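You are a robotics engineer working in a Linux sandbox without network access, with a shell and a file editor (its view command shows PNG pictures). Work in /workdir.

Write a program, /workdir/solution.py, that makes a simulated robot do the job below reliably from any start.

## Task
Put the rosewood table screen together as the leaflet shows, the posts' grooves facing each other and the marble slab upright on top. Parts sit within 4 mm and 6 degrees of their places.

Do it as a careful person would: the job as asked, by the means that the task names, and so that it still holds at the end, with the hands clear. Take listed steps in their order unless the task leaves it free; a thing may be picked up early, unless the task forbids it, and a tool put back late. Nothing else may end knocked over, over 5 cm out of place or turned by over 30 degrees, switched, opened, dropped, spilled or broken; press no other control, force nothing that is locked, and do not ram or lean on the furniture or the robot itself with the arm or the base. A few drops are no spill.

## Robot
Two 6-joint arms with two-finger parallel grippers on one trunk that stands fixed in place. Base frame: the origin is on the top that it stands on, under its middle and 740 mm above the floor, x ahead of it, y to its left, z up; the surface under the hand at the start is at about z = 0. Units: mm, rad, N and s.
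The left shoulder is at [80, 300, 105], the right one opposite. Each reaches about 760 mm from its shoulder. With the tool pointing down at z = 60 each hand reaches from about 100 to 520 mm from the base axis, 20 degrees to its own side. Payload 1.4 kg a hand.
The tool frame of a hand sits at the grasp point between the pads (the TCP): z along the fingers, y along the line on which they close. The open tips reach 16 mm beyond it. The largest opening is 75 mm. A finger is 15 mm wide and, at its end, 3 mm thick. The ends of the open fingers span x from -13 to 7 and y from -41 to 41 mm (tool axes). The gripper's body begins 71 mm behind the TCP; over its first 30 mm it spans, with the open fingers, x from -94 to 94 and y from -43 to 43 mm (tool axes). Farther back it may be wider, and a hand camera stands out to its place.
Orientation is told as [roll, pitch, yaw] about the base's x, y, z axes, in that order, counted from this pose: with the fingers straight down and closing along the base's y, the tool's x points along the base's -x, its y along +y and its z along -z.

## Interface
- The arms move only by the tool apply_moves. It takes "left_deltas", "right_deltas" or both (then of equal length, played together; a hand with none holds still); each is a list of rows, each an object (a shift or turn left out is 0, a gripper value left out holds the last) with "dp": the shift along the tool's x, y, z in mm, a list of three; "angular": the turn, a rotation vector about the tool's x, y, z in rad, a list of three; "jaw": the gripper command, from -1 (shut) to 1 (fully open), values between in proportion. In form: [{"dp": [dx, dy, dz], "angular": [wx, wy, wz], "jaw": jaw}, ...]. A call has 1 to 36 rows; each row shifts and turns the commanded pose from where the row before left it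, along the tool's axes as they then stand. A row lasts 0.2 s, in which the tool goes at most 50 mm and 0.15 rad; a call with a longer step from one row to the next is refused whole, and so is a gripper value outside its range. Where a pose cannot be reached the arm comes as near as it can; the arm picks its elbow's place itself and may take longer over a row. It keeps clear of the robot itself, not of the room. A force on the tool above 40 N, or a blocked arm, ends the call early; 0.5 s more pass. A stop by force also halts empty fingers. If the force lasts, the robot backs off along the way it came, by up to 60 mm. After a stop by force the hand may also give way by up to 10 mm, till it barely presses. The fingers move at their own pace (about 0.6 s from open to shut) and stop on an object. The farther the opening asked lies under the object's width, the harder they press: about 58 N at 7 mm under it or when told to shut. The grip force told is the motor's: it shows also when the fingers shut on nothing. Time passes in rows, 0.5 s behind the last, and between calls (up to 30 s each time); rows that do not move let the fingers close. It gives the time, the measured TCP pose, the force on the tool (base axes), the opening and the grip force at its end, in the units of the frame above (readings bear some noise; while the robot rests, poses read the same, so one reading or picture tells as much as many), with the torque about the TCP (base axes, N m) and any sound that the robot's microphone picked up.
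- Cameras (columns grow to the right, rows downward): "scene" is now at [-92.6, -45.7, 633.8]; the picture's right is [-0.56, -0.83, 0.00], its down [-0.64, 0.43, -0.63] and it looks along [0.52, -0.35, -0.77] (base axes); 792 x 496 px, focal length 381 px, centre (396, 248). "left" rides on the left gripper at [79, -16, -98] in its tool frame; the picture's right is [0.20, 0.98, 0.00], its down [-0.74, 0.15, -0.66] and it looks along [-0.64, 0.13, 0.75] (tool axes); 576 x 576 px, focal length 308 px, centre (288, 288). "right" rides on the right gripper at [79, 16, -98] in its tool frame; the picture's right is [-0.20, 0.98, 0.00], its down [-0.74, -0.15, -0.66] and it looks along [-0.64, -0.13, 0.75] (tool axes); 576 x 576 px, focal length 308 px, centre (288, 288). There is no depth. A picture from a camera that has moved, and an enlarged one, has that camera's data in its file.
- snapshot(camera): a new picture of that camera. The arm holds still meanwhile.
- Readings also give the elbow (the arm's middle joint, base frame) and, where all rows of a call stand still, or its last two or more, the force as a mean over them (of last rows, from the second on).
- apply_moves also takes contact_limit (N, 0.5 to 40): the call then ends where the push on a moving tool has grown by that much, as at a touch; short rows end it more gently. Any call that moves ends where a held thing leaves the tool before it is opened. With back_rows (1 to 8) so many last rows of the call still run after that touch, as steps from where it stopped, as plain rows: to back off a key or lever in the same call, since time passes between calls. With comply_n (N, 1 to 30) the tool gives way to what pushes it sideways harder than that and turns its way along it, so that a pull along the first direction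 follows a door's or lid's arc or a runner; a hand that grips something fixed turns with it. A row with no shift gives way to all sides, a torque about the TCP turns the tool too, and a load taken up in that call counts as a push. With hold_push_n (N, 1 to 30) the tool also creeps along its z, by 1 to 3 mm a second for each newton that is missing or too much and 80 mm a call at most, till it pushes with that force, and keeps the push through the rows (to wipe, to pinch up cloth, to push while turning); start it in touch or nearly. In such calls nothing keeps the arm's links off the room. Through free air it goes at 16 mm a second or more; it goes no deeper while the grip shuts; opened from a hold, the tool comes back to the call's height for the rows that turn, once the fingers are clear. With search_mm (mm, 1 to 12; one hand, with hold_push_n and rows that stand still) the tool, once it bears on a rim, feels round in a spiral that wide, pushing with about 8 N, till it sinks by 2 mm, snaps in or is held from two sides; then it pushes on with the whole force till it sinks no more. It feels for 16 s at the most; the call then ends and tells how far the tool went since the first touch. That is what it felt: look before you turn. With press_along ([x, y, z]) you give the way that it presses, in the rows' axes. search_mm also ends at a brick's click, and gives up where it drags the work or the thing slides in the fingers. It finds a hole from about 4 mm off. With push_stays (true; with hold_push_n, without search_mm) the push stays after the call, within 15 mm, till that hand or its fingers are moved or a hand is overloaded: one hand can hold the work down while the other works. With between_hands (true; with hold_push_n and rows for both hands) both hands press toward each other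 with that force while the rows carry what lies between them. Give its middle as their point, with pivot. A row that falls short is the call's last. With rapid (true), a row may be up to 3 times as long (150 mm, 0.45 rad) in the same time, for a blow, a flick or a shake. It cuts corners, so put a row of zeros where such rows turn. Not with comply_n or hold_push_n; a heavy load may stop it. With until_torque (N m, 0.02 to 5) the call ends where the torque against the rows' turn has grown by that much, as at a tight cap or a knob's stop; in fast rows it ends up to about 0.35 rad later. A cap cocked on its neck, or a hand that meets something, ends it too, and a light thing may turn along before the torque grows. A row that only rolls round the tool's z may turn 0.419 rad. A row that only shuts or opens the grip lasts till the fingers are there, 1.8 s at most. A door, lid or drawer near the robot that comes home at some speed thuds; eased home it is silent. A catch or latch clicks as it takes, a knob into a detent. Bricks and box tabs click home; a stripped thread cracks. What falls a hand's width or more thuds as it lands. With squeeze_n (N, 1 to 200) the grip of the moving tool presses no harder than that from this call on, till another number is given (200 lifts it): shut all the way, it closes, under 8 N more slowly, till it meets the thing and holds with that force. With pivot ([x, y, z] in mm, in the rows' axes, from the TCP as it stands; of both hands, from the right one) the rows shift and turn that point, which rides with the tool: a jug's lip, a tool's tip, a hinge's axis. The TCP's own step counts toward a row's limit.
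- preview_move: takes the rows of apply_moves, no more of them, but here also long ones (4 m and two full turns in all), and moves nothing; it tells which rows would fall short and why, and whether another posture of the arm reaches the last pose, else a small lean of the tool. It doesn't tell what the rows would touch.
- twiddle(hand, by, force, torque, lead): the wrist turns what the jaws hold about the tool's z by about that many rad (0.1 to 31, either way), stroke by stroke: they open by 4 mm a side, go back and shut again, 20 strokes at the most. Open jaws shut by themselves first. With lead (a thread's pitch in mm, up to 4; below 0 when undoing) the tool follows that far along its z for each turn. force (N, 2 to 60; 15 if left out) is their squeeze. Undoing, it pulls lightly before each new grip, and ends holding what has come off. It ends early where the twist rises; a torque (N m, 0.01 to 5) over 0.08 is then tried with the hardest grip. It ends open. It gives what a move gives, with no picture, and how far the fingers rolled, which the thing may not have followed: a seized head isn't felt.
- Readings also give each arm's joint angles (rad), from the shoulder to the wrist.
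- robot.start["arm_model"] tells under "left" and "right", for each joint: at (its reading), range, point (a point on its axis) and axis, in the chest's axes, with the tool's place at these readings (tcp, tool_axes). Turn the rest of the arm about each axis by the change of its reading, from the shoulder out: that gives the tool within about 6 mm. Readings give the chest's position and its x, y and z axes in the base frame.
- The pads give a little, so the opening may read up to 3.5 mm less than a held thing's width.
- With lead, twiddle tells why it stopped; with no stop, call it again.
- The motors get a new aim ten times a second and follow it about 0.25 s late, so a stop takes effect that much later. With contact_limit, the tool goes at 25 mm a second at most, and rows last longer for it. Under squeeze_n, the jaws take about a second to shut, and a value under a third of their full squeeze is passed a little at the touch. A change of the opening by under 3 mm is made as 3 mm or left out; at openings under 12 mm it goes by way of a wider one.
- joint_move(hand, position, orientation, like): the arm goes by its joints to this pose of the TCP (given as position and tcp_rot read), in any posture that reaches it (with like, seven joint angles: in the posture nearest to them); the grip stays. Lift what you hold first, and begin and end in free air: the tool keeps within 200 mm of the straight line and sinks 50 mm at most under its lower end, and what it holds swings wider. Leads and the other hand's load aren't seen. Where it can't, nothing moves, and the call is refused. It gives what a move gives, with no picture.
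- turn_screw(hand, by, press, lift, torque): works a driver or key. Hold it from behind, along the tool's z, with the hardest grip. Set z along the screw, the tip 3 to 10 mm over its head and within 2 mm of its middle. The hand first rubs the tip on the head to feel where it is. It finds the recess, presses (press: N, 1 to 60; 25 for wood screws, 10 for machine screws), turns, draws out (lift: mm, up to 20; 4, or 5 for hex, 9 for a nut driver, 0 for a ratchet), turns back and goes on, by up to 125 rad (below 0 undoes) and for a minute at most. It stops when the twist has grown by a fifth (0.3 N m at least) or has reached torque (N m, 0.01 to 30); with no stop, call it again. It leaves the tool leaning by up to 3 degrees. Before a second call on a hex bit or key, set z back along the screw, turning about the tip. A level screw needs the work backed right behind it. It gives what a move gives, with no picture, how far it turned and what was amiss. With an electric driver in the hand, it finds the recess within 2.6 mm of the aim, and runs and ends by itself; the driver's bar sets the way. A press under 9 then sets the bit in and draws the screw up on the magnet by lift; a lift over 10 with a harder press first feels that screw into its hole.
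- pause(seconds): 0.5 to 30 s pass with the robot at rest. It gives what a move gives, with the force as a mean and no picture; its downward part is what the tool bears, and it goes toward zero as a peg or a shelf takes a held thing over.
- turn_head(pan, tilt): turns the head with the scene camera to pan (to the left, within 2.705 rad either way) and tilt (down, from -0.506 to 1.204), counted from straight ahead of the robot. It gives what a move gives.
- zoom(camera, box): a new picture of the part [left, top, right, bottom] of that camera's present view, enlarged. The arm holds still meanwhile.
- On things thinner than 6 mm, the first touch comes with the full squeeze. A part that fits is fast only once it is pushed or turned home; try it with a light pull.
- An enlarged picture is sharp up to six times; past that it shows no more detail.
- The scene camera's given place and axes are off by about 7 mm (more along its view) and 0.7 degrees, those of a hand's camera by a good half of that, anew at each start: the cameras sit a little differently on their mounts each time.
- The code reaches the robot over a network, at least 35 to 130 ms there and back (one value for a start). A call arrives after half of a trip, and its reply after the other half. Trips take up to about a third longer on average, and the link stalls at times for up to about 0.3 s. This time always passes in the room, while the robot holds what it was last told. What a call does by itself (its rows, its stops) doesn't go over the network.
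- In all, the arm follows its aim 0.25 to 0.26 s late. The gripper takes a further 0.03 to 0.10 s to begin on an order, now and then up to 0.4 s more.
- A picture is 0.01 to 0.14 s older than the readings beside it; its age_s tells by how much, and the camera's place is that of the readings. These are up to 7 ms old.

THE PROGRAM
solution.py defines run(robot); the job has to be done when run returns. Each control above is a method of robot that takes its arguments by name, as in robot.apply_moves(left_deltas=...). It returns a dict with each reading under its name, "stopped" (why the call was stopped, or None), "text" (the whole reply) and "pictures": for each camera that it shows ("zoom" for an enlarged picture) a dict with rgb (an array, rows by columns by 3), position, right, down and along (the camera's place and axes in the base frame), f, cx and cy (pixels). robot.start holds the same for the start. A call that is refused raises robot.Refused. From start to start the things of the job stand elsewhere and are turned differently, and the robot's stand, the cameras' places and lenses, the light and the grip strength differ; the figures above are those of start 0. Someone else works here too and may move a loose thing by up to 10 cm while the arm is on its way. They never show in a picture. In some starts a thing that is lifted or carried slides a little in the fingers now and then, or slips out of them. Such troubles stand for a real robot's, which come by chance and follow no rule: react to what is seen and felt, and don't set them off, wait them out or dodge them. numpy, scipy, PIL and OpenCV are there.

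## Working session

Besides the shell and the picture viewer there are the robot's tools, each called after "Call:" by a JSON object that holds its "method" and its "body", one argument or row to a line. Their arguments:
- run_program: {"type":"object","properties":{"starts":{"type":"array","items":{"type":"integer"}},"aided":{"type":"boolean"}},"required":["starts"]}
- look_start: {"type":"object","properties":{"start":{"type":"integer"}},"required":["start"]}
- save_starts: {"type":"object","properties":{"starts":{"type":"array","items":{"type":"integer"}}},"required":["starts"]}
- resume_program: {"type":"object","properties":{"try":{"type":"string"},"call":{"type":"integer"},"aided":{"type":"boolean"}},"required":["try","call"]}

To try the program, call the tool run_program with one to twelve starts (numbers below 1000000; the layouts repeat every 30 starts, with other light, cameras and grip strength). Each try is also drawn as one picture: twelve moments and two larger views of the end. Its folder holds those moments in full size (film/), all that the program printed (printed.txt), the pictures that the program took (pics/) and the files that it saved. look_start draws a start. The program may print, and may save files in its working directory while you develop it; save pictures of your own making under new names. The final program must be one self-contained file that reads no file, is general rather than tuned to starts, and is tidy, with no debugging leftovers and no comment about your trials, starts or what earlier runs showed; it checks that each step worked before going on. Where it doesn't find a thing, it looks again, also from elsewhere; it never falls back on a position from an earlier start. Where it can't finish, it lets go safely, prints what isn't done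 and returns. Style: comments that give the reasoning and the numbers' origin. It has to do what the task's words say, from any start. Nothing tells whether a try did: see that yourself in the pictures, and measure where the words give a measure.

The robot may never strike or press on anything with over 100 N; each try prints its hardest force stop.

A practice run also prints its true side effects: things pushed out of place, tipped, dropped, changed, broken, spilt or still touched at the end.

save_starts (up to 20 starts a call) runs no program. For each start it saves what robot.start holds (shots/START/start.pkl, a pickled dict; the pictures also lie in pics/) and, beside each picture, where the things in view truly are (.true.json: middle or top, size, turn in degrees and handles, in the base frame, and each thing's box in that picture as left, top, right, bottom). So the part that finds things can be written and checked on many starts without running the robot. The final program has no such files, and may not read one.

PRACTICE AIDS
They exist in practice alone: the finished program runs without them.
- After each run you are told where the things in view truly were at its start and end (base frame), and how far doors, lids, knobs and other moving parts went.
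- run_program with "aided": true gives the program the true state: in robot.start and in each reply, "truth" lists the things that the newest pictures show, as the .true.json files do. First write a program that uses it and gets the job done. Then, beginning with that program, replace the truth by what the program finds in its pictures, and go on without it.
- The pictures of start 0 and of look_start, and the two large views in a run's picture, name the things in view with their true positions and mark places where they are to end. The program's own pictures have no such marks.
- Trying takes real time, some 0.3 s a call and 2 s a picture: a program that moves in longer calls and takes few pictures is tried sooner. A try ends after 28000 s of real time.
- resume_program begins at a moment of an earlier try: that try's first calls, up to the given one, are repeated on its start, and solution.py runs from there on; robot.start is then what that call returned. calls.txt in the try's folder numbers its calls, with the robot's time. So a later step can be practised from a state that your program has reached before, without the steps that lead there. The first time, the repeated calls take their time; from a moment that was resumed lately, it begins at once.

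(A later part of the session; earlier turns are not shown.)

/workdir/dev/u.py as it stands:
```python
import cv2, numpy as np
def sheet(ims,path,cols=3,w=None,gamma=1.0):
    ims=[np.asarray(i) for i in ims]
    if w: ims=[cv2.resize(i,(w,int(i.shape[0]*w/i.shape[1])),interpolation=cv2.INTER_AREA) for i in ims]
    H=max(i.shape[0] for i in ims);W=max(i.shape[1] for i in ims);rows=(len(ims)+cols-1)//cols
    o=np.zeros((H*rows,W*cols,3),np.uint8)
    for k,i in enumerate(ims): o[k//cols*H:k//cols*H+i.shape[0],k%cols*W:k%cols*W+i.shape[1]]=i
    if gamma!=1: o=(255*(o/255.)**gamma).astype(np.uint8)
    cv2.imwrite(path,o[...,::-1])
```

Call:
{"method": "run_program", "body": {
  "starts": [220,221,222,223,224,225,226,227,228,229]
}}

```text
start 220: the program ran to its end; ended at 1181 s after 726 calls; force stops 0; side effects: none; picture: runs/079_start220/film.png
truly, at the start (base frame, mm): screen stand middle [274.0, -70.0, 14.0], turned -143.0 degrees; grooved post middle [154.0, -277.0, 9.0], turned 82.0 degrees; grooved post middle [254.0, -309.0, 9.0], turned 113.0 degrees; carved bracket middle [245.0, 257.0, 46.0], turned 152.0 degrees; carved bracket middle [226.0, 222.0, 46.0], turned 152.0 degrees; carved bracket middle [207.0, 187.0, 46.0], turned 152.0 degrees; carved bracket middle [188.0, 152.0, 46.0], turned 152.0 degrees; carved panel middle [259.0, 182.0, 25.0], turned -118.0 degrees; cross rail middle [15.0, -136.0, 8.0], turned 9.0 degrees; marble slab middle [300.0, 160.0, 89.0], turned -118.0 degrees; small block middle [338.0, 360.0, 11.0], turned -76.0 degrees; small block middle [328.0, 425.0, 11.0], turned 10.0 degrees; small block middle [256.0, 389.0, 11.0], turned -99.0 degrees; slotted holder middle [256.0, 184.0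, 11.0], turned -118.0 degrees; leaflet middle [543.0, -117.0, 133.0], turned -84.0 degrees; large cap block middle [363.0, 510.0, 18.0], turned -82.0 degrees
truly, at the end (base frame, mm): screen stand middle [338.0, -84.0, 14.0], turned 177.0 degrees; grooved post middle [260.0, -80.0, 82.0], turned -3.0 degrees; grooved post middle [416.0, -88.0, 82.0], turned 177.0 degrees; carved bracket middle [417.0, -59.0, 53.0], turned 89.0 degrees; carved bracket middle [261.0, -51.0, 53.0], turned 87.0 degrees; carved bracket middle [414.0, -117.0, 53.0], turned -93.0 degrees; carved bracket middle [259.0, -110.0, 53.0], turned -93.0 degrees; carved panel middle [338.0, -84.0, 47.0], turned 177.0 degrees; cross rail middle [337.0, -84.0, 74.0], turned 177.0 degrees; marble slab middle [337.0, -83.0, 164.0], turned 177.0 degrees; small block middle [256.0, 389.0, 11.0], turned -99.0 degrees; small block middle [338.0, 360.0, 11.0], turned -76.0 degrees; small block middle [328.0, 425.0, 11.0], turned 10.0 degrees; small block middle [188.0, 389.0, 11.0], turned -102.0 degrees; small block middle [256.0, 457.0, 11.0], turned -87.0 degrees; small block middle [188.0, 457.0, 11.0], turned 5.0 degrees
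The screen is put together.

start 221: the program ran to its end; ended at 981 s after 594 calls; force stops 0; side effects: none; picture: runs/079_start221/film.png
truly, at the start (base frame, mm): screen stand middle [231.0, 22.0, 14.0], turned 23.0 degrees; grooved post middle [154.0, -172.0, 9.0], turned 107.0 degrees; grooved post middle [229.0, -203.0, 9.0], turned 95.0 degrees; carved bracket middle [254.0, 298.0, 46.0], turned -167.0 degrees; carved bracket middle [263.0, 259.0, 46.0], turned -167.0 degrees; carved bracket middle [272.0, 220.0, 46.0], turned -167.0 degrees; carved bracket middle [281.0, 181.0, 46.0], turned -167.0 degrees; carved panel middle [314.0, 251.0, 25.0], turned -77.0 degrees; cross rail middle [322.0, -226.0, 8.0], turned -113.0 degrees; marble slab middle [359.0, 261.0, 89.0], turned -77.0 degrees; slotted holder middle [310.0, 250.0, 11.0], turned -77.0 degrees; leaflet middle [507.0, -96.0, 133.0], turned -99.0 degrees; small block middle [338.0, 460.0, 11.0], turned -76.0 degrees; small block middle [188.0, 489.0, 11.0], turned -102.0 degrees; small block middle [256.0, 557.0, 11.0], turned -87.0 degrees; large cap block middle [363.0, 610.0, 18.0], turned -82.0 degrees
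truly, at the end (base frame, mm): screen stand middle [278.0, 0.0, 14.0], turned -1.0 degrees; grooved post middle [200.0, 1.0, 82.0], turned -1.0 degrees; grooved post middle [356.0, -2.0, 82.0], turned 179.0 degrees; carved bracket middle [200.0, -28.0, 53.0], turned -90.0 degrees; carved bracket middle [355.0, -31.0, 53.0], turned -91.0 degrees; carved bracket middle [357.0, 27.0, 53.0], turned 89.0 degrees; carved bracket middle [201.0, 31.0, 53.0], turned 89.0 degrees; carved panel middle [279.0, -1.0, 47.0], turned -1.0 degrees; cross rail middle [278.0, -1.0, 74.0], turned 179.0 degrees; marble slab middle [279.0, -1.0, 164.0], turned 179.0 degrees; small block middle [256.0, 489.0, 11.0], turned -99.0 degrees; small block middle [338.0, 460.0, 11.0], turned -76.0 degrees; small block middle [328.0, 525.0, 11.0], turned 10.0 degrees; small block middle [256.0, 557.0, 11.0], turned -87.0 degrees; small block middle [256.0, 625.0, 11.0], turned -6.0 degrees; slotted holder middle [310.0, 250.0, 11.0], turned -77.0 degrees
The screen is put together.

start 222: the program ran to its end; ended at 1194 s after 672 calls; force stops 0; side effects: none; picture: runs/079_start222/film.png
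truly, at the start (base frame, mm): screen stand middle [270.0, -301.0, 14.0], turned -59.0 degrees; grooved post middle [91.0, -466.0, 9.0], turned 80.0 degrees; grooved post middle [322.0, -556.0, 9.0], turned 85.0 degrees; carved bracket middle [160.0, 7.0, 46.0], turned 178.0 degrees; carved bracket middle [158.0, -33.0, 46.0], turned 178.0 degrees; carved bracket middle [157.0, -73.0, 46.0], turned 178.0 degrees; carved bracket middle [155.0, -113.0, 46.0], turned 178.0 degrees; carved panel middle [206.0, -55.0, 25.0], turned -92.0 degrees; cross rail middle [415.0, -354.0, 8.0], turned -98.0 degrees; marble slab middle [251.0, -56.0, 89.0], turned -92.0 degrees; large cap block middle [413.0, 260.0, 18.0], turned -82.0 degrees; small block middle [306.0, 275.0, 11.0], turned -6.0 degrees; column plinth middle [328.0, 400.0, 69.0], turned -90.0 degrees; small block middle [378.0, 175.0, 11.0], turned 10.0 degrees; small block middle [306.0, 207.0, 11.0], turned -87.0 degrees; small block middle [238.0, 275.0, 11.0], turned -83.0 degrees
truly, at the end (base frame, mm): screen stand middle [339.0, -280.0, 14.0], turned -29.0 degrees; grooved post middle [406.0, -318.0, 82.0], turned 151.0 degrees; grooved post middle [270.0, -242.0, 82.0], turned -29.0 degrees; carved bracket middle [285.0, -217.0, 53.0], turned 61.0 degrees; carved bracket middle [392.0, -343.0, 53.0], turned -119.0 degrees; carved bracket middle [256.0, -267.0, 53.0], turned -119.0 degrees; carved bracket middle [421.0, -293.0, 53.0], turned 61.0 degrees; carved panel middle [338.0, -280.0, 47.0], turned 151.0 degrees; cross rail middle [338.0, -279.0, 74.0], turned 151.0 degrees; marble slab middle [337.0, -279.0, 164.0], turned 151.0 degrees; column plinth middle [328.0, 400.0, 69.0], turned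 -90.0 degrees; small block middle [306.0, 275.0, 11.0], turned -6.0 degrees; small block middle [238.0, 275.0, 11.0], turned -83.0 degrees; large cap block middle [413.0, 260.0, 18.0], turned -82.0 degrees; small block middle [306.0, 207.0, 11.0], turned -87.0 degrees; small block middle [238.0, 207.0, 11.0], turned 5.0 degrees
Trouble: the stand is not where it was.
Trouble: the post1 had to be put back.
The screen is put together.

start 223: the program ran to its end; ended at 878 s after 538 calls; force stops 0; side effects: none; picture: runs/079_start223/film.png
truly, at the start (base frame, mm): screen stand middle [317.0, -216.0, 14.0], turned 180.0 degrees; grooved post middle [169.0, -403.0, 9.0], turned 62.0 degrees; grooved post middle [257.0, -445.0, 9.0], turned 100.0 degrees; carved bracket middle [210.0, 65.0, 46.0], turned 152.0 degrees; carved bracket middle [191.0, 29.0, 46.0], turned 152.0 degrees; carved bracket middle [172.0, -6.0, 46.0], turned 152.0 degrees; carved bracket middle [153.0, -41.0, 46.0], turned 152.0 degrees; carved panel middle [224.0, -11.0, 25.0], turned -118.0 degrees; cross rail middle [408.0, -417.0, 8.0], turned -69.0 degrees; marble slab middle [264.0, -33.0, 89.0], turned -118.0 degrees; small block middle [378.0, 275.0, 11.0], turned 10.0 degrees; large cap block middle [413.0, 360.0, 18.0], turned -82.0 degrees; small block middle [388.0, 210.0, 11.0], turned -76.0 degrees; small block middle [306.0, 307.0, 11.0], turned -87.0 degrees; small block middle [306.0, 239.0, 11.0], turned -99.0 degrees; small block middle [306.0, 375.0, 11.0], turned -6.0 degrees
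truly, at the end (base frame, mm): screen stand middle [341.0, -303.0, 14.0], turned -152.0 degrees; grooved post middle [271.0, -340.0, 82.0], turned 27.0 degrees; grooved post middle [410.0, -268.0, 82.0], turned -152.0 degrees; carved bracket middle [286.0, -365.0, 53.0], turned -62.0 degrees; carved bracket middle [258.0, -314.0, 53.0], turned 118.0 degrees; carved bracket middle [396.0, -241.0, 53.0], turned 118.0 degrees; carved panel middle [341.0, -304.0, 47.0], turned -152.0 degrees; cross rail middle [341.0, -304.0, 74.0], turned 28.0 degrees; marble slab middle [340.0, -304.0, 164.0], turned -153.0 degrees; small block middle [306.0, 375.0, 11.0], turned -6.0 degrees; small block middle [306.0, 307.0, 11.0], turned -87.0 degrees; small block middle [238.0, 307.0, 11.0], turned 5.0 degrees; column plinth middle [328.0, 500.0, 69.0], turned -90.0 degrees; large cap block middle [413.0, 360.0, 18.0], turned -82.0 degrees; small block middle [306.0, 239.0, 11.0], turned -99.0 degrees; small block middle [378.0, 275.0, 11.0], turned 10.0 degrees
The screen is put together.

start 224: the program ran to its end; ended at 1581 s after 1025 calls; force stops 0; side effects: none; picture: runs/079_start224/film.png
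truly, at the start (base frame, mm): screen stand middle [203.0, -232.0, 14.0], turned -90.0 degrees; grooved post middle [183.0, -470.0, 9.0], turned 58.0 degrees; grooved post middle [319.0, -338.0, 9.0], turned 101.0 degrees; carved bracket middle [158.0, 97.0, 46.0], turned -161.0 degrees; carved bracket middle [171.0, 59.0, 46.0], turned -161.0 degrees; carved bracket middle [185.0, 21.0, 46.0], turned -161.0 degrees; carved bracket middle [198.0, -17.0, 46.0], turned -161.0 degrees; carved panel middle [223.0, 56.0, 25.0], turned -71.0 degrees; cross rail middle [314.0, -165.0, 8.0], turned 95.0 degrees; marble slab middle [267.0, 71.0, 89.0], turned -71.0 degrees; small block middle [378.0, 275.0, 11.0], turned 10.0 degrees; large cap block middle [413.0, 360.0, 18.0], turned -82.0 degrees; small block middle [388.0, 210.0, 11.0], turned -76.0 degrees; small block middle [306.0, 307.0, 11.0], turned -87.0 degrees; small block middle [306.0, 239.0, 11.0], turned -99.0 degrees; small block middle [306.0, 375.0, 11.0], turned -6.0 degrees
truly, at the end (base frame, mm): screen stand middle [262.0, -143.0, 14.0], turned 1.0 degrees; grooved post middle [184.0, -145.0, 82.0], turned 2.0 degrees; grooved post middle [340.0, -141.0, 82.0], turned -179.0 degrees; carved bracket middle [339.0, -112.0, 53.0], turned 92.0 degrees; carved bracket middle [185.0, -174.0, 53.0], turned -88.0 degrees; carved bracket middle [183.0, -116.0, 53.0], turned 91.0 degrees; carved panel middle [262.0, -143.0, 47.0], turned -178.0 degrees; cross rail middle [261.0, -143.0, 74.0], turned 2.0 degrees; marble slab middle [263.0, -143.0, 164.0], turned -179.0 degrees; small block middle [306.0, 375.0, 11.0], turned -6.0 degrees; small block middle [238.0, 375.0, 11.0], turned -83.0 degrees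; small block middle [306.0, 307.0, 11.0], turned -87.0 degrees; small block middle [238.0, 307.0, 11.0], turned 5.0 degrees; column plinth middle [328.0, 500.0, 69.0], turned -90.0 degrees; large cap block middle [413.0, 360.0, 18.0], turned -82.0 degrees; small block middle [306.0, 239.0, 11.0], turned -99.0 degrees
Trouble: the right arm was stopped in row 3 (right hand): the held thing left the tool; the commanded pose is now the measured one.
The bracket3 does not go home.
Trouble: the bracket3 is not where it was.
Trouble: not found: bracket3.
Trouble: not found: bracket3.
The screen is put together.

start 225: the program ran to its end; ended at 1373 s after 808 calls; force stops 0; side effects: none; picture: runs/079_start225/film.png
truly, at the start (base frame, mm): screen stand middle [98.0, -145.0, 14.0], turned -15.0 degrees; grooved post middle [172.0, -324.0, 9.0], turned 92.0 degrees; grooved post middle [299.0, -407.0, 9.0], turned 72.0 degrees; carved bracket middle [102.0, 104.0, 46.0], turned -165.0 degrees; carved bracket middle [113.0, 65.0, 46.0], turned -165.0 degrees; carved bracket middle [123.0, 26.0, 46.0], turned -165.0 degrees; carved bracket middle [133.0, -12.0, 46.0], turned -165.0 degrees; carved panel middle [164.0, 58.0, 25.0], turned -75.0 degrees; cross rail middle [300.0, -141.0, 8.0], turned -69.0 degrees; marble slab middle [209.0, 70.0, 89.0], turned -75.0 degrees; small block middle [338.0, 260.0, 11.0], turned -76.0 degrees; small block middle [328.0, 325.0, 11.0], turned 10.0 degrees; large cap block middle [363.0, 410.0, 18.0], turned -82.0 degrees; leaflet middle [538.0, -214.0, 133.0], turned -92.0 degrees; small block middle [256.0, 289.0, 11.0], turned -99.0 degrees; small block middle [256.0, 357.0, 11.0], turned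 -87.0 degrees
truly, at the end (base frame, mm): screen stand middle [294.0, -179.0, 14.0], turned 29.0 degrees; grooved post middle [363.0, -141.0, 82.0], turned -152.0 degrees; grooved post middle [226.0, -217.0, 82.0], turned 28.0 degrees; carved bracket middle [349.0, -116.0, 53.0], turned 119.0 degrees; carved bracket middle [212.0, -191.0, 53.0], turned 119.0 degrees; carved bracket middle [240.0, -242.0, 53.0], turned -61.0 degrees; carved panel middle [295.0, -179.0, 47.0], turned -151.0 degrees; cross rail middle [295.0, -179.0, 74.0], turned -151.0 degrees; marble slab middle [294.0, -179.0, 164.0], turned -151.0 degrees; small block middle [256.0, 357.0, 11.0], turned -87.0 degrees; small block middle [256.0, 425.0, 11.0], turned -6.0 degrees; small block middle [328.0, 325.0, 11.0], turned 10.0 degrees; large cap block middle [363.0, 410.0, 18.0], turned -82.0 degrees; small block middle [256.0, 289.0, 11.0], turned -99.0 degrees; small block middle [188.0, 357.0, 11.0], turned 5.0 degrees; small block middle [188.0, 425.0, 11.0], turned -83.0 degrees
Trouble: not found: post2.
Trouble: the bracket1 is not where it was.
The screen is put together.

start 226: the program ran to its end; ended at 935 s after 570 calls; force stops 0; side effects: none; picture: runs/079_start226/film.png
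truly, at the start (base frame, mm): screen stand middle [229.0, -207.0, 14.0], turned -101.0 degrees; grooved post middle [178.0, -415.0, 9.0], turned 63.0 degrees; grooved post middle [284.0, -418.0, 9.0], turned 114.0 degrees; carved bracket middle [262.0, 73.0, 46.0], turned -147.0 degrees; carved bracket middle [283.0, 39.0, 46.0], turned -147.0 degrees; carved bracket middle [305.0, 5.0, 46.0], turned -147.0 degrees; carved bracket middle [326.0, -28.0, 46.0], turned -147.0 degrees; carved panel middle [334.0, 48.0, 25.0], turned -57.0 degrees; cross rail middle [391.0, -548.0, 8.0], turned -119.0 degrees; marble slab middle [373.0, 73.0, 89.0], turned -57.0 degrees; small block middle [378.0, 275.0, 11.0], turned 10.0 degrees; large cap block middle [413.0, 360.0, 18.0], turned -82.0 degrees; small block middle [388.0, 210.0, 11.0], turned -76.0 degrees; small block middle [306.0, 307.0, 11.0], turned -87.0 degrees; small block middle [306.0, 239.0, 11.0], turned -99.0 degrees; small block middle [306.0, 375.0, 11.0], turned -6.0 degrees
truly, at the end (base frame, mm): screen stand middle [325.0, -178.0, 14.0], turned 164.0 degrees; grooved post middle [250.0, -156.0, 82.0], turned -16.0 degrees; grooved post middle [401.0, -199.0, 100.0], turned 164.0 degrees; carved bracket middle [259.0, -128.0, 53.0], turned 74.0 degrees; carved bracket middle [242.0, -184.0, 53.0], turned -106.0 degrees; carved bracket middle [392.0, -228.0, 53.0], turned -107.0 degrees; carved bracket middle [408.0, -171.0, 53.0], turned 74.0 degrees; carved panel middle [326.0, -178.0, 47.0], turned 164.0 degrees; cross rail middle [325.0, -177.0, 74.0], turned -16.0 degrees; marble slab middle [325.0, -177.0, 164.0], turned -16.0 degrees; small block middle [306.0, 375.0, 11.0], turned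 -6.0 degrees; small block middle [238.0, 375.0, 11.0], turned -83.0 degrees; small block middle [306.0, 307.0, 11.0], turned -87.0 degrees; small block middle [238.0, 307.0, 11.0], turned 5.0 degrees; column plinth middle [328.0, 500.0, 69.0], turned -90.0 degrees; large cap block middle [413.0, 360.0, 18.0], turned -82.0 degrees
The screen is put together.

start 227: the program ran to its end; ended at 1368 s after 849 calls; force stops 0; side effects: none; picture: runs/079_start227/film.png
truly, at the start (base frame, mm): screen stand middle [252.0, -267.0, 14.0], turned -5.0 degrees; grooved post middle [209.0, -461.0, 9.0], turned 70.0 degrees; grooved post middle [288.0, -456.0, 9.0], turned 91.0 degrees; carved bracket middle [101.0, -17.0, 46.0], turned -156.0 degrees; carved bracket middle [117.0, -54.0, 46.0], turned -156.0 degrees; carved bracket middle [133.0, -90.0, 46.0], turned -156.0 degrees; carved bracket middle [149.0, -127.0, 46.0], turned -156.0 degrees; carved panel middle [169.0, -53.0, 25.0], turned -66.0 degrees; cross rail middle [444.0, -474.0, 8.0], turned -22.0 degrees; marble slab middle [211.0, -34.0, 89.0], turned -66.0 degrees; small block middle [378.0, 275.0, 11.0], turned 10.0 degrees; large cap block middle [413.0, 360.0, 18.0], turned -82.0 degrees; small block middle [388.0, 210.0, 11.0], turned -76.0 degrees; small block middle [306.0, 307.0, 11.0], turned -87.0 degrees; leaflet middle [504.0, -139.0, 133.0], turned -95.0 degrees; small block middle [306.0, 239.0, 11.0], turned -99.0 degrees
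truly, at the end (base frame, mm): screen stand middle [263.0, -439.0, 14.0], turned 1.0 degrees; grooved post middle [184.0, -440.0, 82.0], turned 1.0 degrees; grooved post middle [341.0, -437.0, 82.0], turned -179.0 degrees; carved bracket middle [184.0, -411.0, 53.0], turned 91.0 degrees; carved bracket middle [340.0, -408.0, 53.0], turned 91.0 degrees; carved panel middle [263.0, -439.0, 47.0], turned -179.0 degrees; cross rail middle [262.0, -439.0, 74.0], turned 1.0 degrees; marble slab middle [262.0, -439.0, 164.0], turned -179.0 degrees; small block middle [306.0, 307.0, 11.0], turned -87.0 degrees; small block middle [306.0, 239.0, 11.0], turned -99.0 degrees; small block middle [238.0, 239.0, 11.0], turned -102.0 degrees; small block middle [378.0, 275.0, 11.0], turned 10.0 degrees; small block middle [388.0, 210.0, 11.0], turned -76.0 degrees; leaflet middle [602.0, 500.0, 133.0], turned -90.0 degrees
Trouble: the right arm was stopped in row 10 (right hand): the held thing left the tool; the commanded pose is now the measured one.
Trouble: the right arm was stopped in row 10 (right hand): the held thing left the tool; the commanded pose is now the measured one.
Trouble: the right arm was stopped in row 10 (right hand): the held thing left the tool; the commanded pose is now the measured one.
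The screen is put together.

start 228: the program did not end by itself; ended at 878 s after 585 calls; force stops 0; side effects: none; picture: runs/079_start228/film.png
truly, at the start (base frame, mm): screen stand middle [264.0, -325.0, 14.0], turned -8.0 degrees; grooved post middle [335.0, -556.0, 9.0], turned 95.0 degrees; grooved post middle [263.0, -510.0, 9.0], turned 85.0 degrees; carved bracket middle [151.0, 0.0, 46.0], turned 169.0 degrees; carved bracket middle [143.0, -39.0, 46.0], turned 169.0 degrees; carved bracket middle [135.0, -78.0, 46.0], turned 169.0 degrees; carved bracket middle [127.0, -117.0, 46.0], turned 169.0 degrees; carved panel middle [186.0, -68.0, 25.0], turned -101.0 degrees; cross rail middle [210.0, -508.0, 8.0], turned 96.0 degrees; marble slab middle [231.0, -77.0, 89.0], turned -101.0 degrees; large cap block middle [413.0, 260.0, 18.0], turned -82.0 degrees; small block middle [306.0, 275.0, 11.0], turned -6.0 degrees; column plinth middle [328.0, 400.0, 69.0], turned -90.0 degrees; leaflet middle [542.0, -345.0, 133.0], turned -73.0 degrees; small block middle [378.0, 175.0, 11.0], turned 10.0 degrees; small block middle [306.0, 207.0, 11.0], turned -87.0 degrees
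truly, at the end (base frame, mm): screen stand middle [301.0, -348.0, 14.0], turned -45.0 degrees; grooved post middle [247.0, -293.0, 82.0], turned -46.0 degrees; grooved post middle [356.0, -404.0, 82.0], turned 135.0 degrees; carved bracket middle [226.0, -313.0, 53.0], turned -134.0 degrees; carved bracket middle [377.0, -384.0, 53.0], turned 44.0 degrees; carved bracket middle [268.0, -273.0, 53.0], turned 44.0 degrees; carved bracket middle [335.0, -424.0, 53.0], turned -136.0 degrees; carved panel middle [301.0, -348.0, 47.0], turned 134.0 degrees; cross rail middle [210.0, -508.0, 8.0], turned 96.0 degrees; marble slab middle [233.0, -77.0, 89.0], turned -101.0 degrees; small block middle [306.0, 275.0, 11.0], turned -6.0 degrees; large cap block middle [413.0, 260.0, 18.0], turned -82.0 degrees; small block middle [306.0, 207.0, 11.0], turned -87.0 degrees; small block middle [238.0, 207.0, 11.0], turned 5.0 degrees; small block middle [378.0, 175.0, 11.0], turned 10.0 degrees; small block middle [306.0, 139.0, 11.0], turned -99.0 degrees

start 229: the program ran to its end; ended at 1073 s after 641 calls; force stops 0; side effects: none; picture: runs/079_start229/film.png
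truly, at the start (base frame, mm): screen stand middle [228.0, -339.0, 14.0], turned -103.0 degrees; grooved post middle [220.0, -556.0, 9.0], turned 84.0 degrees; grooved post middle [280.0, -549.0, 9.0], turned 91.0 degrees; carved bracket middle [252.0, -4.0, 46.0], turned 166.0 degrees; carved bracket middle [242.0, -43.0, 46.0], turned 166.0 degrees; carved bracket middle [233.0, -82.0, 46.0], turned 166.0 degrees; carved bracket middle [223.0, -121.0, 46.0], turned 166.0 degrees; carved panel middle [284.0, -74.0, 25.0], turned -104.0 degrees; cross rail middle [323.0, -578.0, 8.0], turned -90.0 degrees; marble slab middle [329.0, -86.0, 89.0], turned -104.0 degrees; large cap block middle [413.0, 260.0, 18.0], turned -82.0 degrees; small block middle [306.0, 275.0, 11.0], turned -6.0 degrees; column plinth middle [328.0, 400.0, 69.0], turned -90.0 degrees; small block middle [378.0, 175.0, 11.0], turned 10.0 degrees; small block middle [306.0, 207.0, 11.0], turned -87.0 degrees; small block middle [238.0, 275.0, 11.0], turned -83.0 degrees
truly, at the end (base frame, mm): screen stand middle [284.0, -441.0, 14.0], turned 179.0 degrees; grooved post middle [363.0, -443.0, 82.0], turned 179.0 degrees; grooved post middle [206.0, -439.0, 82.0], turned -1.0 degrees; carved bracket middle [363.0, -413.0, 53.0], turned 89.0 degrees; carved bracket middle [207.0, -410.0, 53.0], turned 89.0 degrees; carved panel middle [285.0, -441.0, 47.0], turned 178.0 degrees; cross rail middle [284.0, -441.0, 74.0], turned -2.0 degrees; marble slab middle [285.0, -441.0, 164.0], turned 178.0 degrees; column plinth middle [328.0, 400.0, 69.0], turned -90.0 degrees; small block middle [306.0, 275.0, 11.0], turned -6.0 degrees; small block middle [238.0, 275.0, 11.0], turned -83.0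 degrees; large cap block middle [413.0, 260.0, 18.0], turned -82.0 degrees; small block middle [306.0, 207.0, 11.0], turned -87.0 degrees; small block middle [238.0, 207.0, 11.0], turned 5.0 degrees; small block middle [378.0, 175.0, 11.0], turned 10.0 degrees; long green arm middle [243.0, 605.0, 23.0], turned -87.0 degrees
Trouble: the right arm was stopped in row 10 (right hand): the held thing left the tool; the commanded pose is now the measured one.
The screen is put together.
```

```bash
cd /workdir/runs; ls 079_start228 079_start226; cat 079_start228/printed.txt; tail -5 079_start228/calls.txt | cut -c1-300; ls -la --time-style=full-iso 079_start22*/printed.txt; ls -la --time-style=full-iso 079_start228/pics | tail -5; free -m; df -h /workdir | tail -1
```

```text
079_start226:
calls.txt
film
film.png
pics
printed.txt
solution.py

079_start228:
calls.txt
film
film.png
pics
printed.txt
solution.py
581 876.0 s apply_moves
582 876.7 s joint_move
583 876.8 s zoom
584 877.3 s zoom
585 878.0 s zoom
-rw-r--r-- 1 agent agent  28 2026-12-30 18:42:56.634539053 +0000 079_start220/printed.txt
-rw-r--r-- 1 agent agent  28 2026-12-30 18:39:28.362530268 +0000 079_start221/printed.txt
-rw-r--r-- 1 agent agent 107 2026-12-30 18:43:55.138541520 +0000 079_start222/printed.txt
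-rw-r--r-- 1 agent agent  28 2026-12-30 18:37:30.066525278 +0000 079_start223/printed.txt
-rw-r--r-- 1 agent agent 294 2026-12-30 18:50:35.942558425 +0000 079_start224/printed.txt
-rw-r--r-- 1 agent agent  98 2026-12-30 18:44:31.606543058 +0000 079_start225/printed.txt
-rw-r--r-- 1 agent agent  28 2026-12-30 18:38:40.262528239 +0000 079_start226/printed.txt
-rw-r--r-- 1 agent agent 427 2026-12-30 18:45:00.058544258 +0000 079_start227/printed.txt
-rw-r--r-- 1 agent agent   0 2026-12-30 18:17:01.466068797 +0000 079_start228/printed.txt
-rw-r--r-- 1 agent agent 161 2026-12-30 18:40:44.858533494 +0000 079_start229/printed.txt
-rw-r--r-- 1 agent agent 497496 1970-01-01 00:00:00.000000000 +0000 629_zoom.png
-rw-r--r-- 1 agent agent    197 1970-01-01 00:00:00.000000000 +0000 630_zoom.json
-rw-r--r-- 1 agent agent 538348 1970-01-01 00:00:00.000000000 +0000 630_zoom.png
-rw-r--r-- 1 agent agent    196 1970-01-01 00:00:00.000000000 +0000 631_zoom.json
-rw-r--r-- 1 agent agent 453802 1970-01-01 00:00:00.000000000 +0000 631_zoom.png
               total        used        free      shared  buff/cache   available
Mem:            3984         311        3716          13         161        3672
Swap:              0           0           0
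/dev/vda        252G   21G   62G  25% /
```

View /workdir/runs/079_start226/film.png

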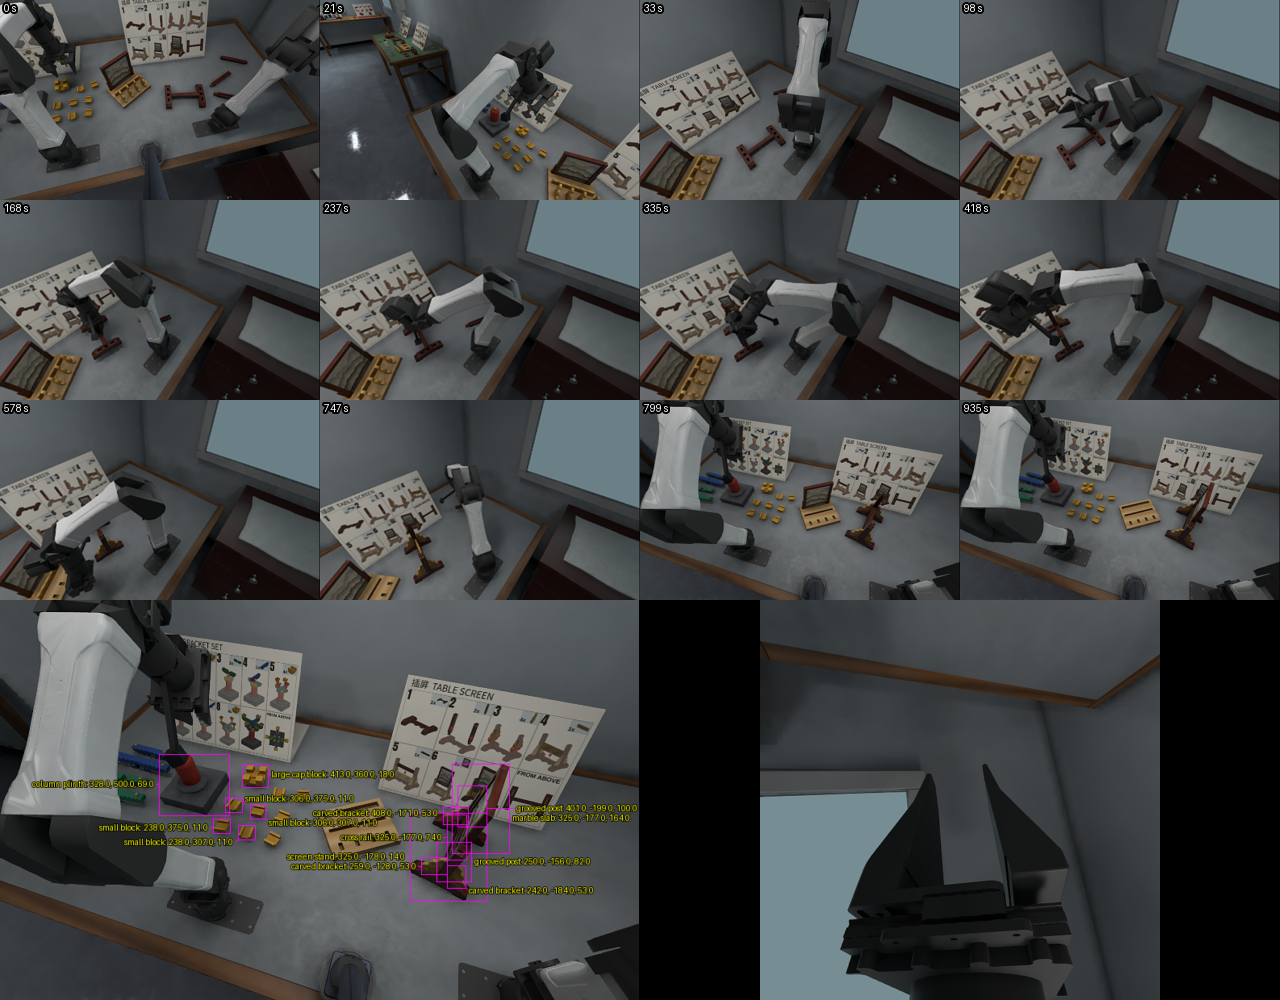

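```bash
cd /workdir/runs; ls -la --time-style=full-iso 079_start228 079_start224| head -20; tail -25 079_start228/calls.txt; ls 079_start228/pics | tail -12; dmesg 2>/dev/null | tail; cat ../dev/so.py; ls 079_start226/pics | grep png | wc -l
```

```text
079_start224:
total 1516
drwxr-xr-x   4 agent agent    4096 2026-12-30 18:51:01.214559491 +0000 .
drwxr-xr-x 238 agent agent   12288 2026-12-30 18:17:18.034474157 +0000 ..
-rw-r--r--   1 agent agent   21934 1970-01-01 00:00:00.000000000 +0000 calls.txt
drwxr-xr-x   2 agent agent    4096 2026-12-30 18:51:01.126559488 +0000 film
-rw-r--r--   1 agent agent 1286288 1970-01-01 00:00:00.000000000 +0000 film.png
drwxr-xr-x   2 agent agent   36864 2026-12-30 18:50:34.586558368 +0000 pics
-rw-r--r--   1 agent agent     294 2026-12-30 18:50:35.942558425 +0000 printed.txt
-rw-r--r--   1 agent agent  169327 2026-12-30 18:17:08.820598217 +0000 solution.py

079_start228:
total 1468
drwxr-xr-x   4 agent agent    4096 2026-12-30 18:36:55.302523812 +0000 .
drwxr-xr-x 238 agent agent   12288 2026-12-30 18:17:18.034474157 +0000 ..
-rw-r--r--   1 agent agent   12718 1970-01-01 00:00:00.000000000 +0000 calls.txt
drwxr-xr-x   2 agent agent    4096 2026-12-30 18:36:55.242523810 +0000 film
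-rw-r--r--   1 agent agent 1278738 1970-01-01 00:00:00.000000000 +0000 film.png
drwxr-xr-x   2 agent agent   12288 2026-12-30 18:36:39.306523138 +0000 pics
-rw-r--r--   1 agent agent       0 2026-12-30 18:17:01.466068797 +0000 printed.txt
561 840.6 s apply_moves
562 840.7 s zoom
563 843.7 s apply_moves
564 843.7 s zoom
565 844.3 s zoom
566 847.6 s apply_moves
567 849.4 s apply_moves
568 851.0 s apply_moves
569 858.6 s apply_moves
570 860.2 s apply_moves
571 861.8 s apply_moves
572 863.3 s apply_moves
573 864.9 s apply_moves
574 866.5 s apply_moves
575 868.0 s apply_moves
576 868.8 s apply_moves
577 869.8 s apply_moves
578 871.8 s apply_moves
579 872.9 s apply_moves
580 873.0 s zoom
581 876.0 s apply_moves
582 876.7 s joint_move
583 876.8 s zoom
584 877.3 s zoom
585 878.0 s zoom
610_zoom.json
610_zoom.png
611_zoom.json
611_zoom.png
626_zoom.json
626_zoom.png
629_zoom.json
629_zoom.png
630_zoom.json
630_zoom.png
631_zoom.json
631_zoom.png
import pickle,sys,glob,cv2
from u import sheet
d=glob.glob(f"/workdir/runs/0*{sys.argv[1]}")[0];O=pickle.load(open(d+'/ov.pkl','rb'));idx=[]
for a in sys.argv[2:]:
    idx+=list(range(len(O)))[slice(*[int(x) if x else None for x in a.split(':')])] if ':' in a else [int(a)]
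sheet([cv2.imdecode(O[i],1)[...,::-1] for i in idx],'/tmp/a.png',cols=4 if len(idx)>6 else 3)
174
```

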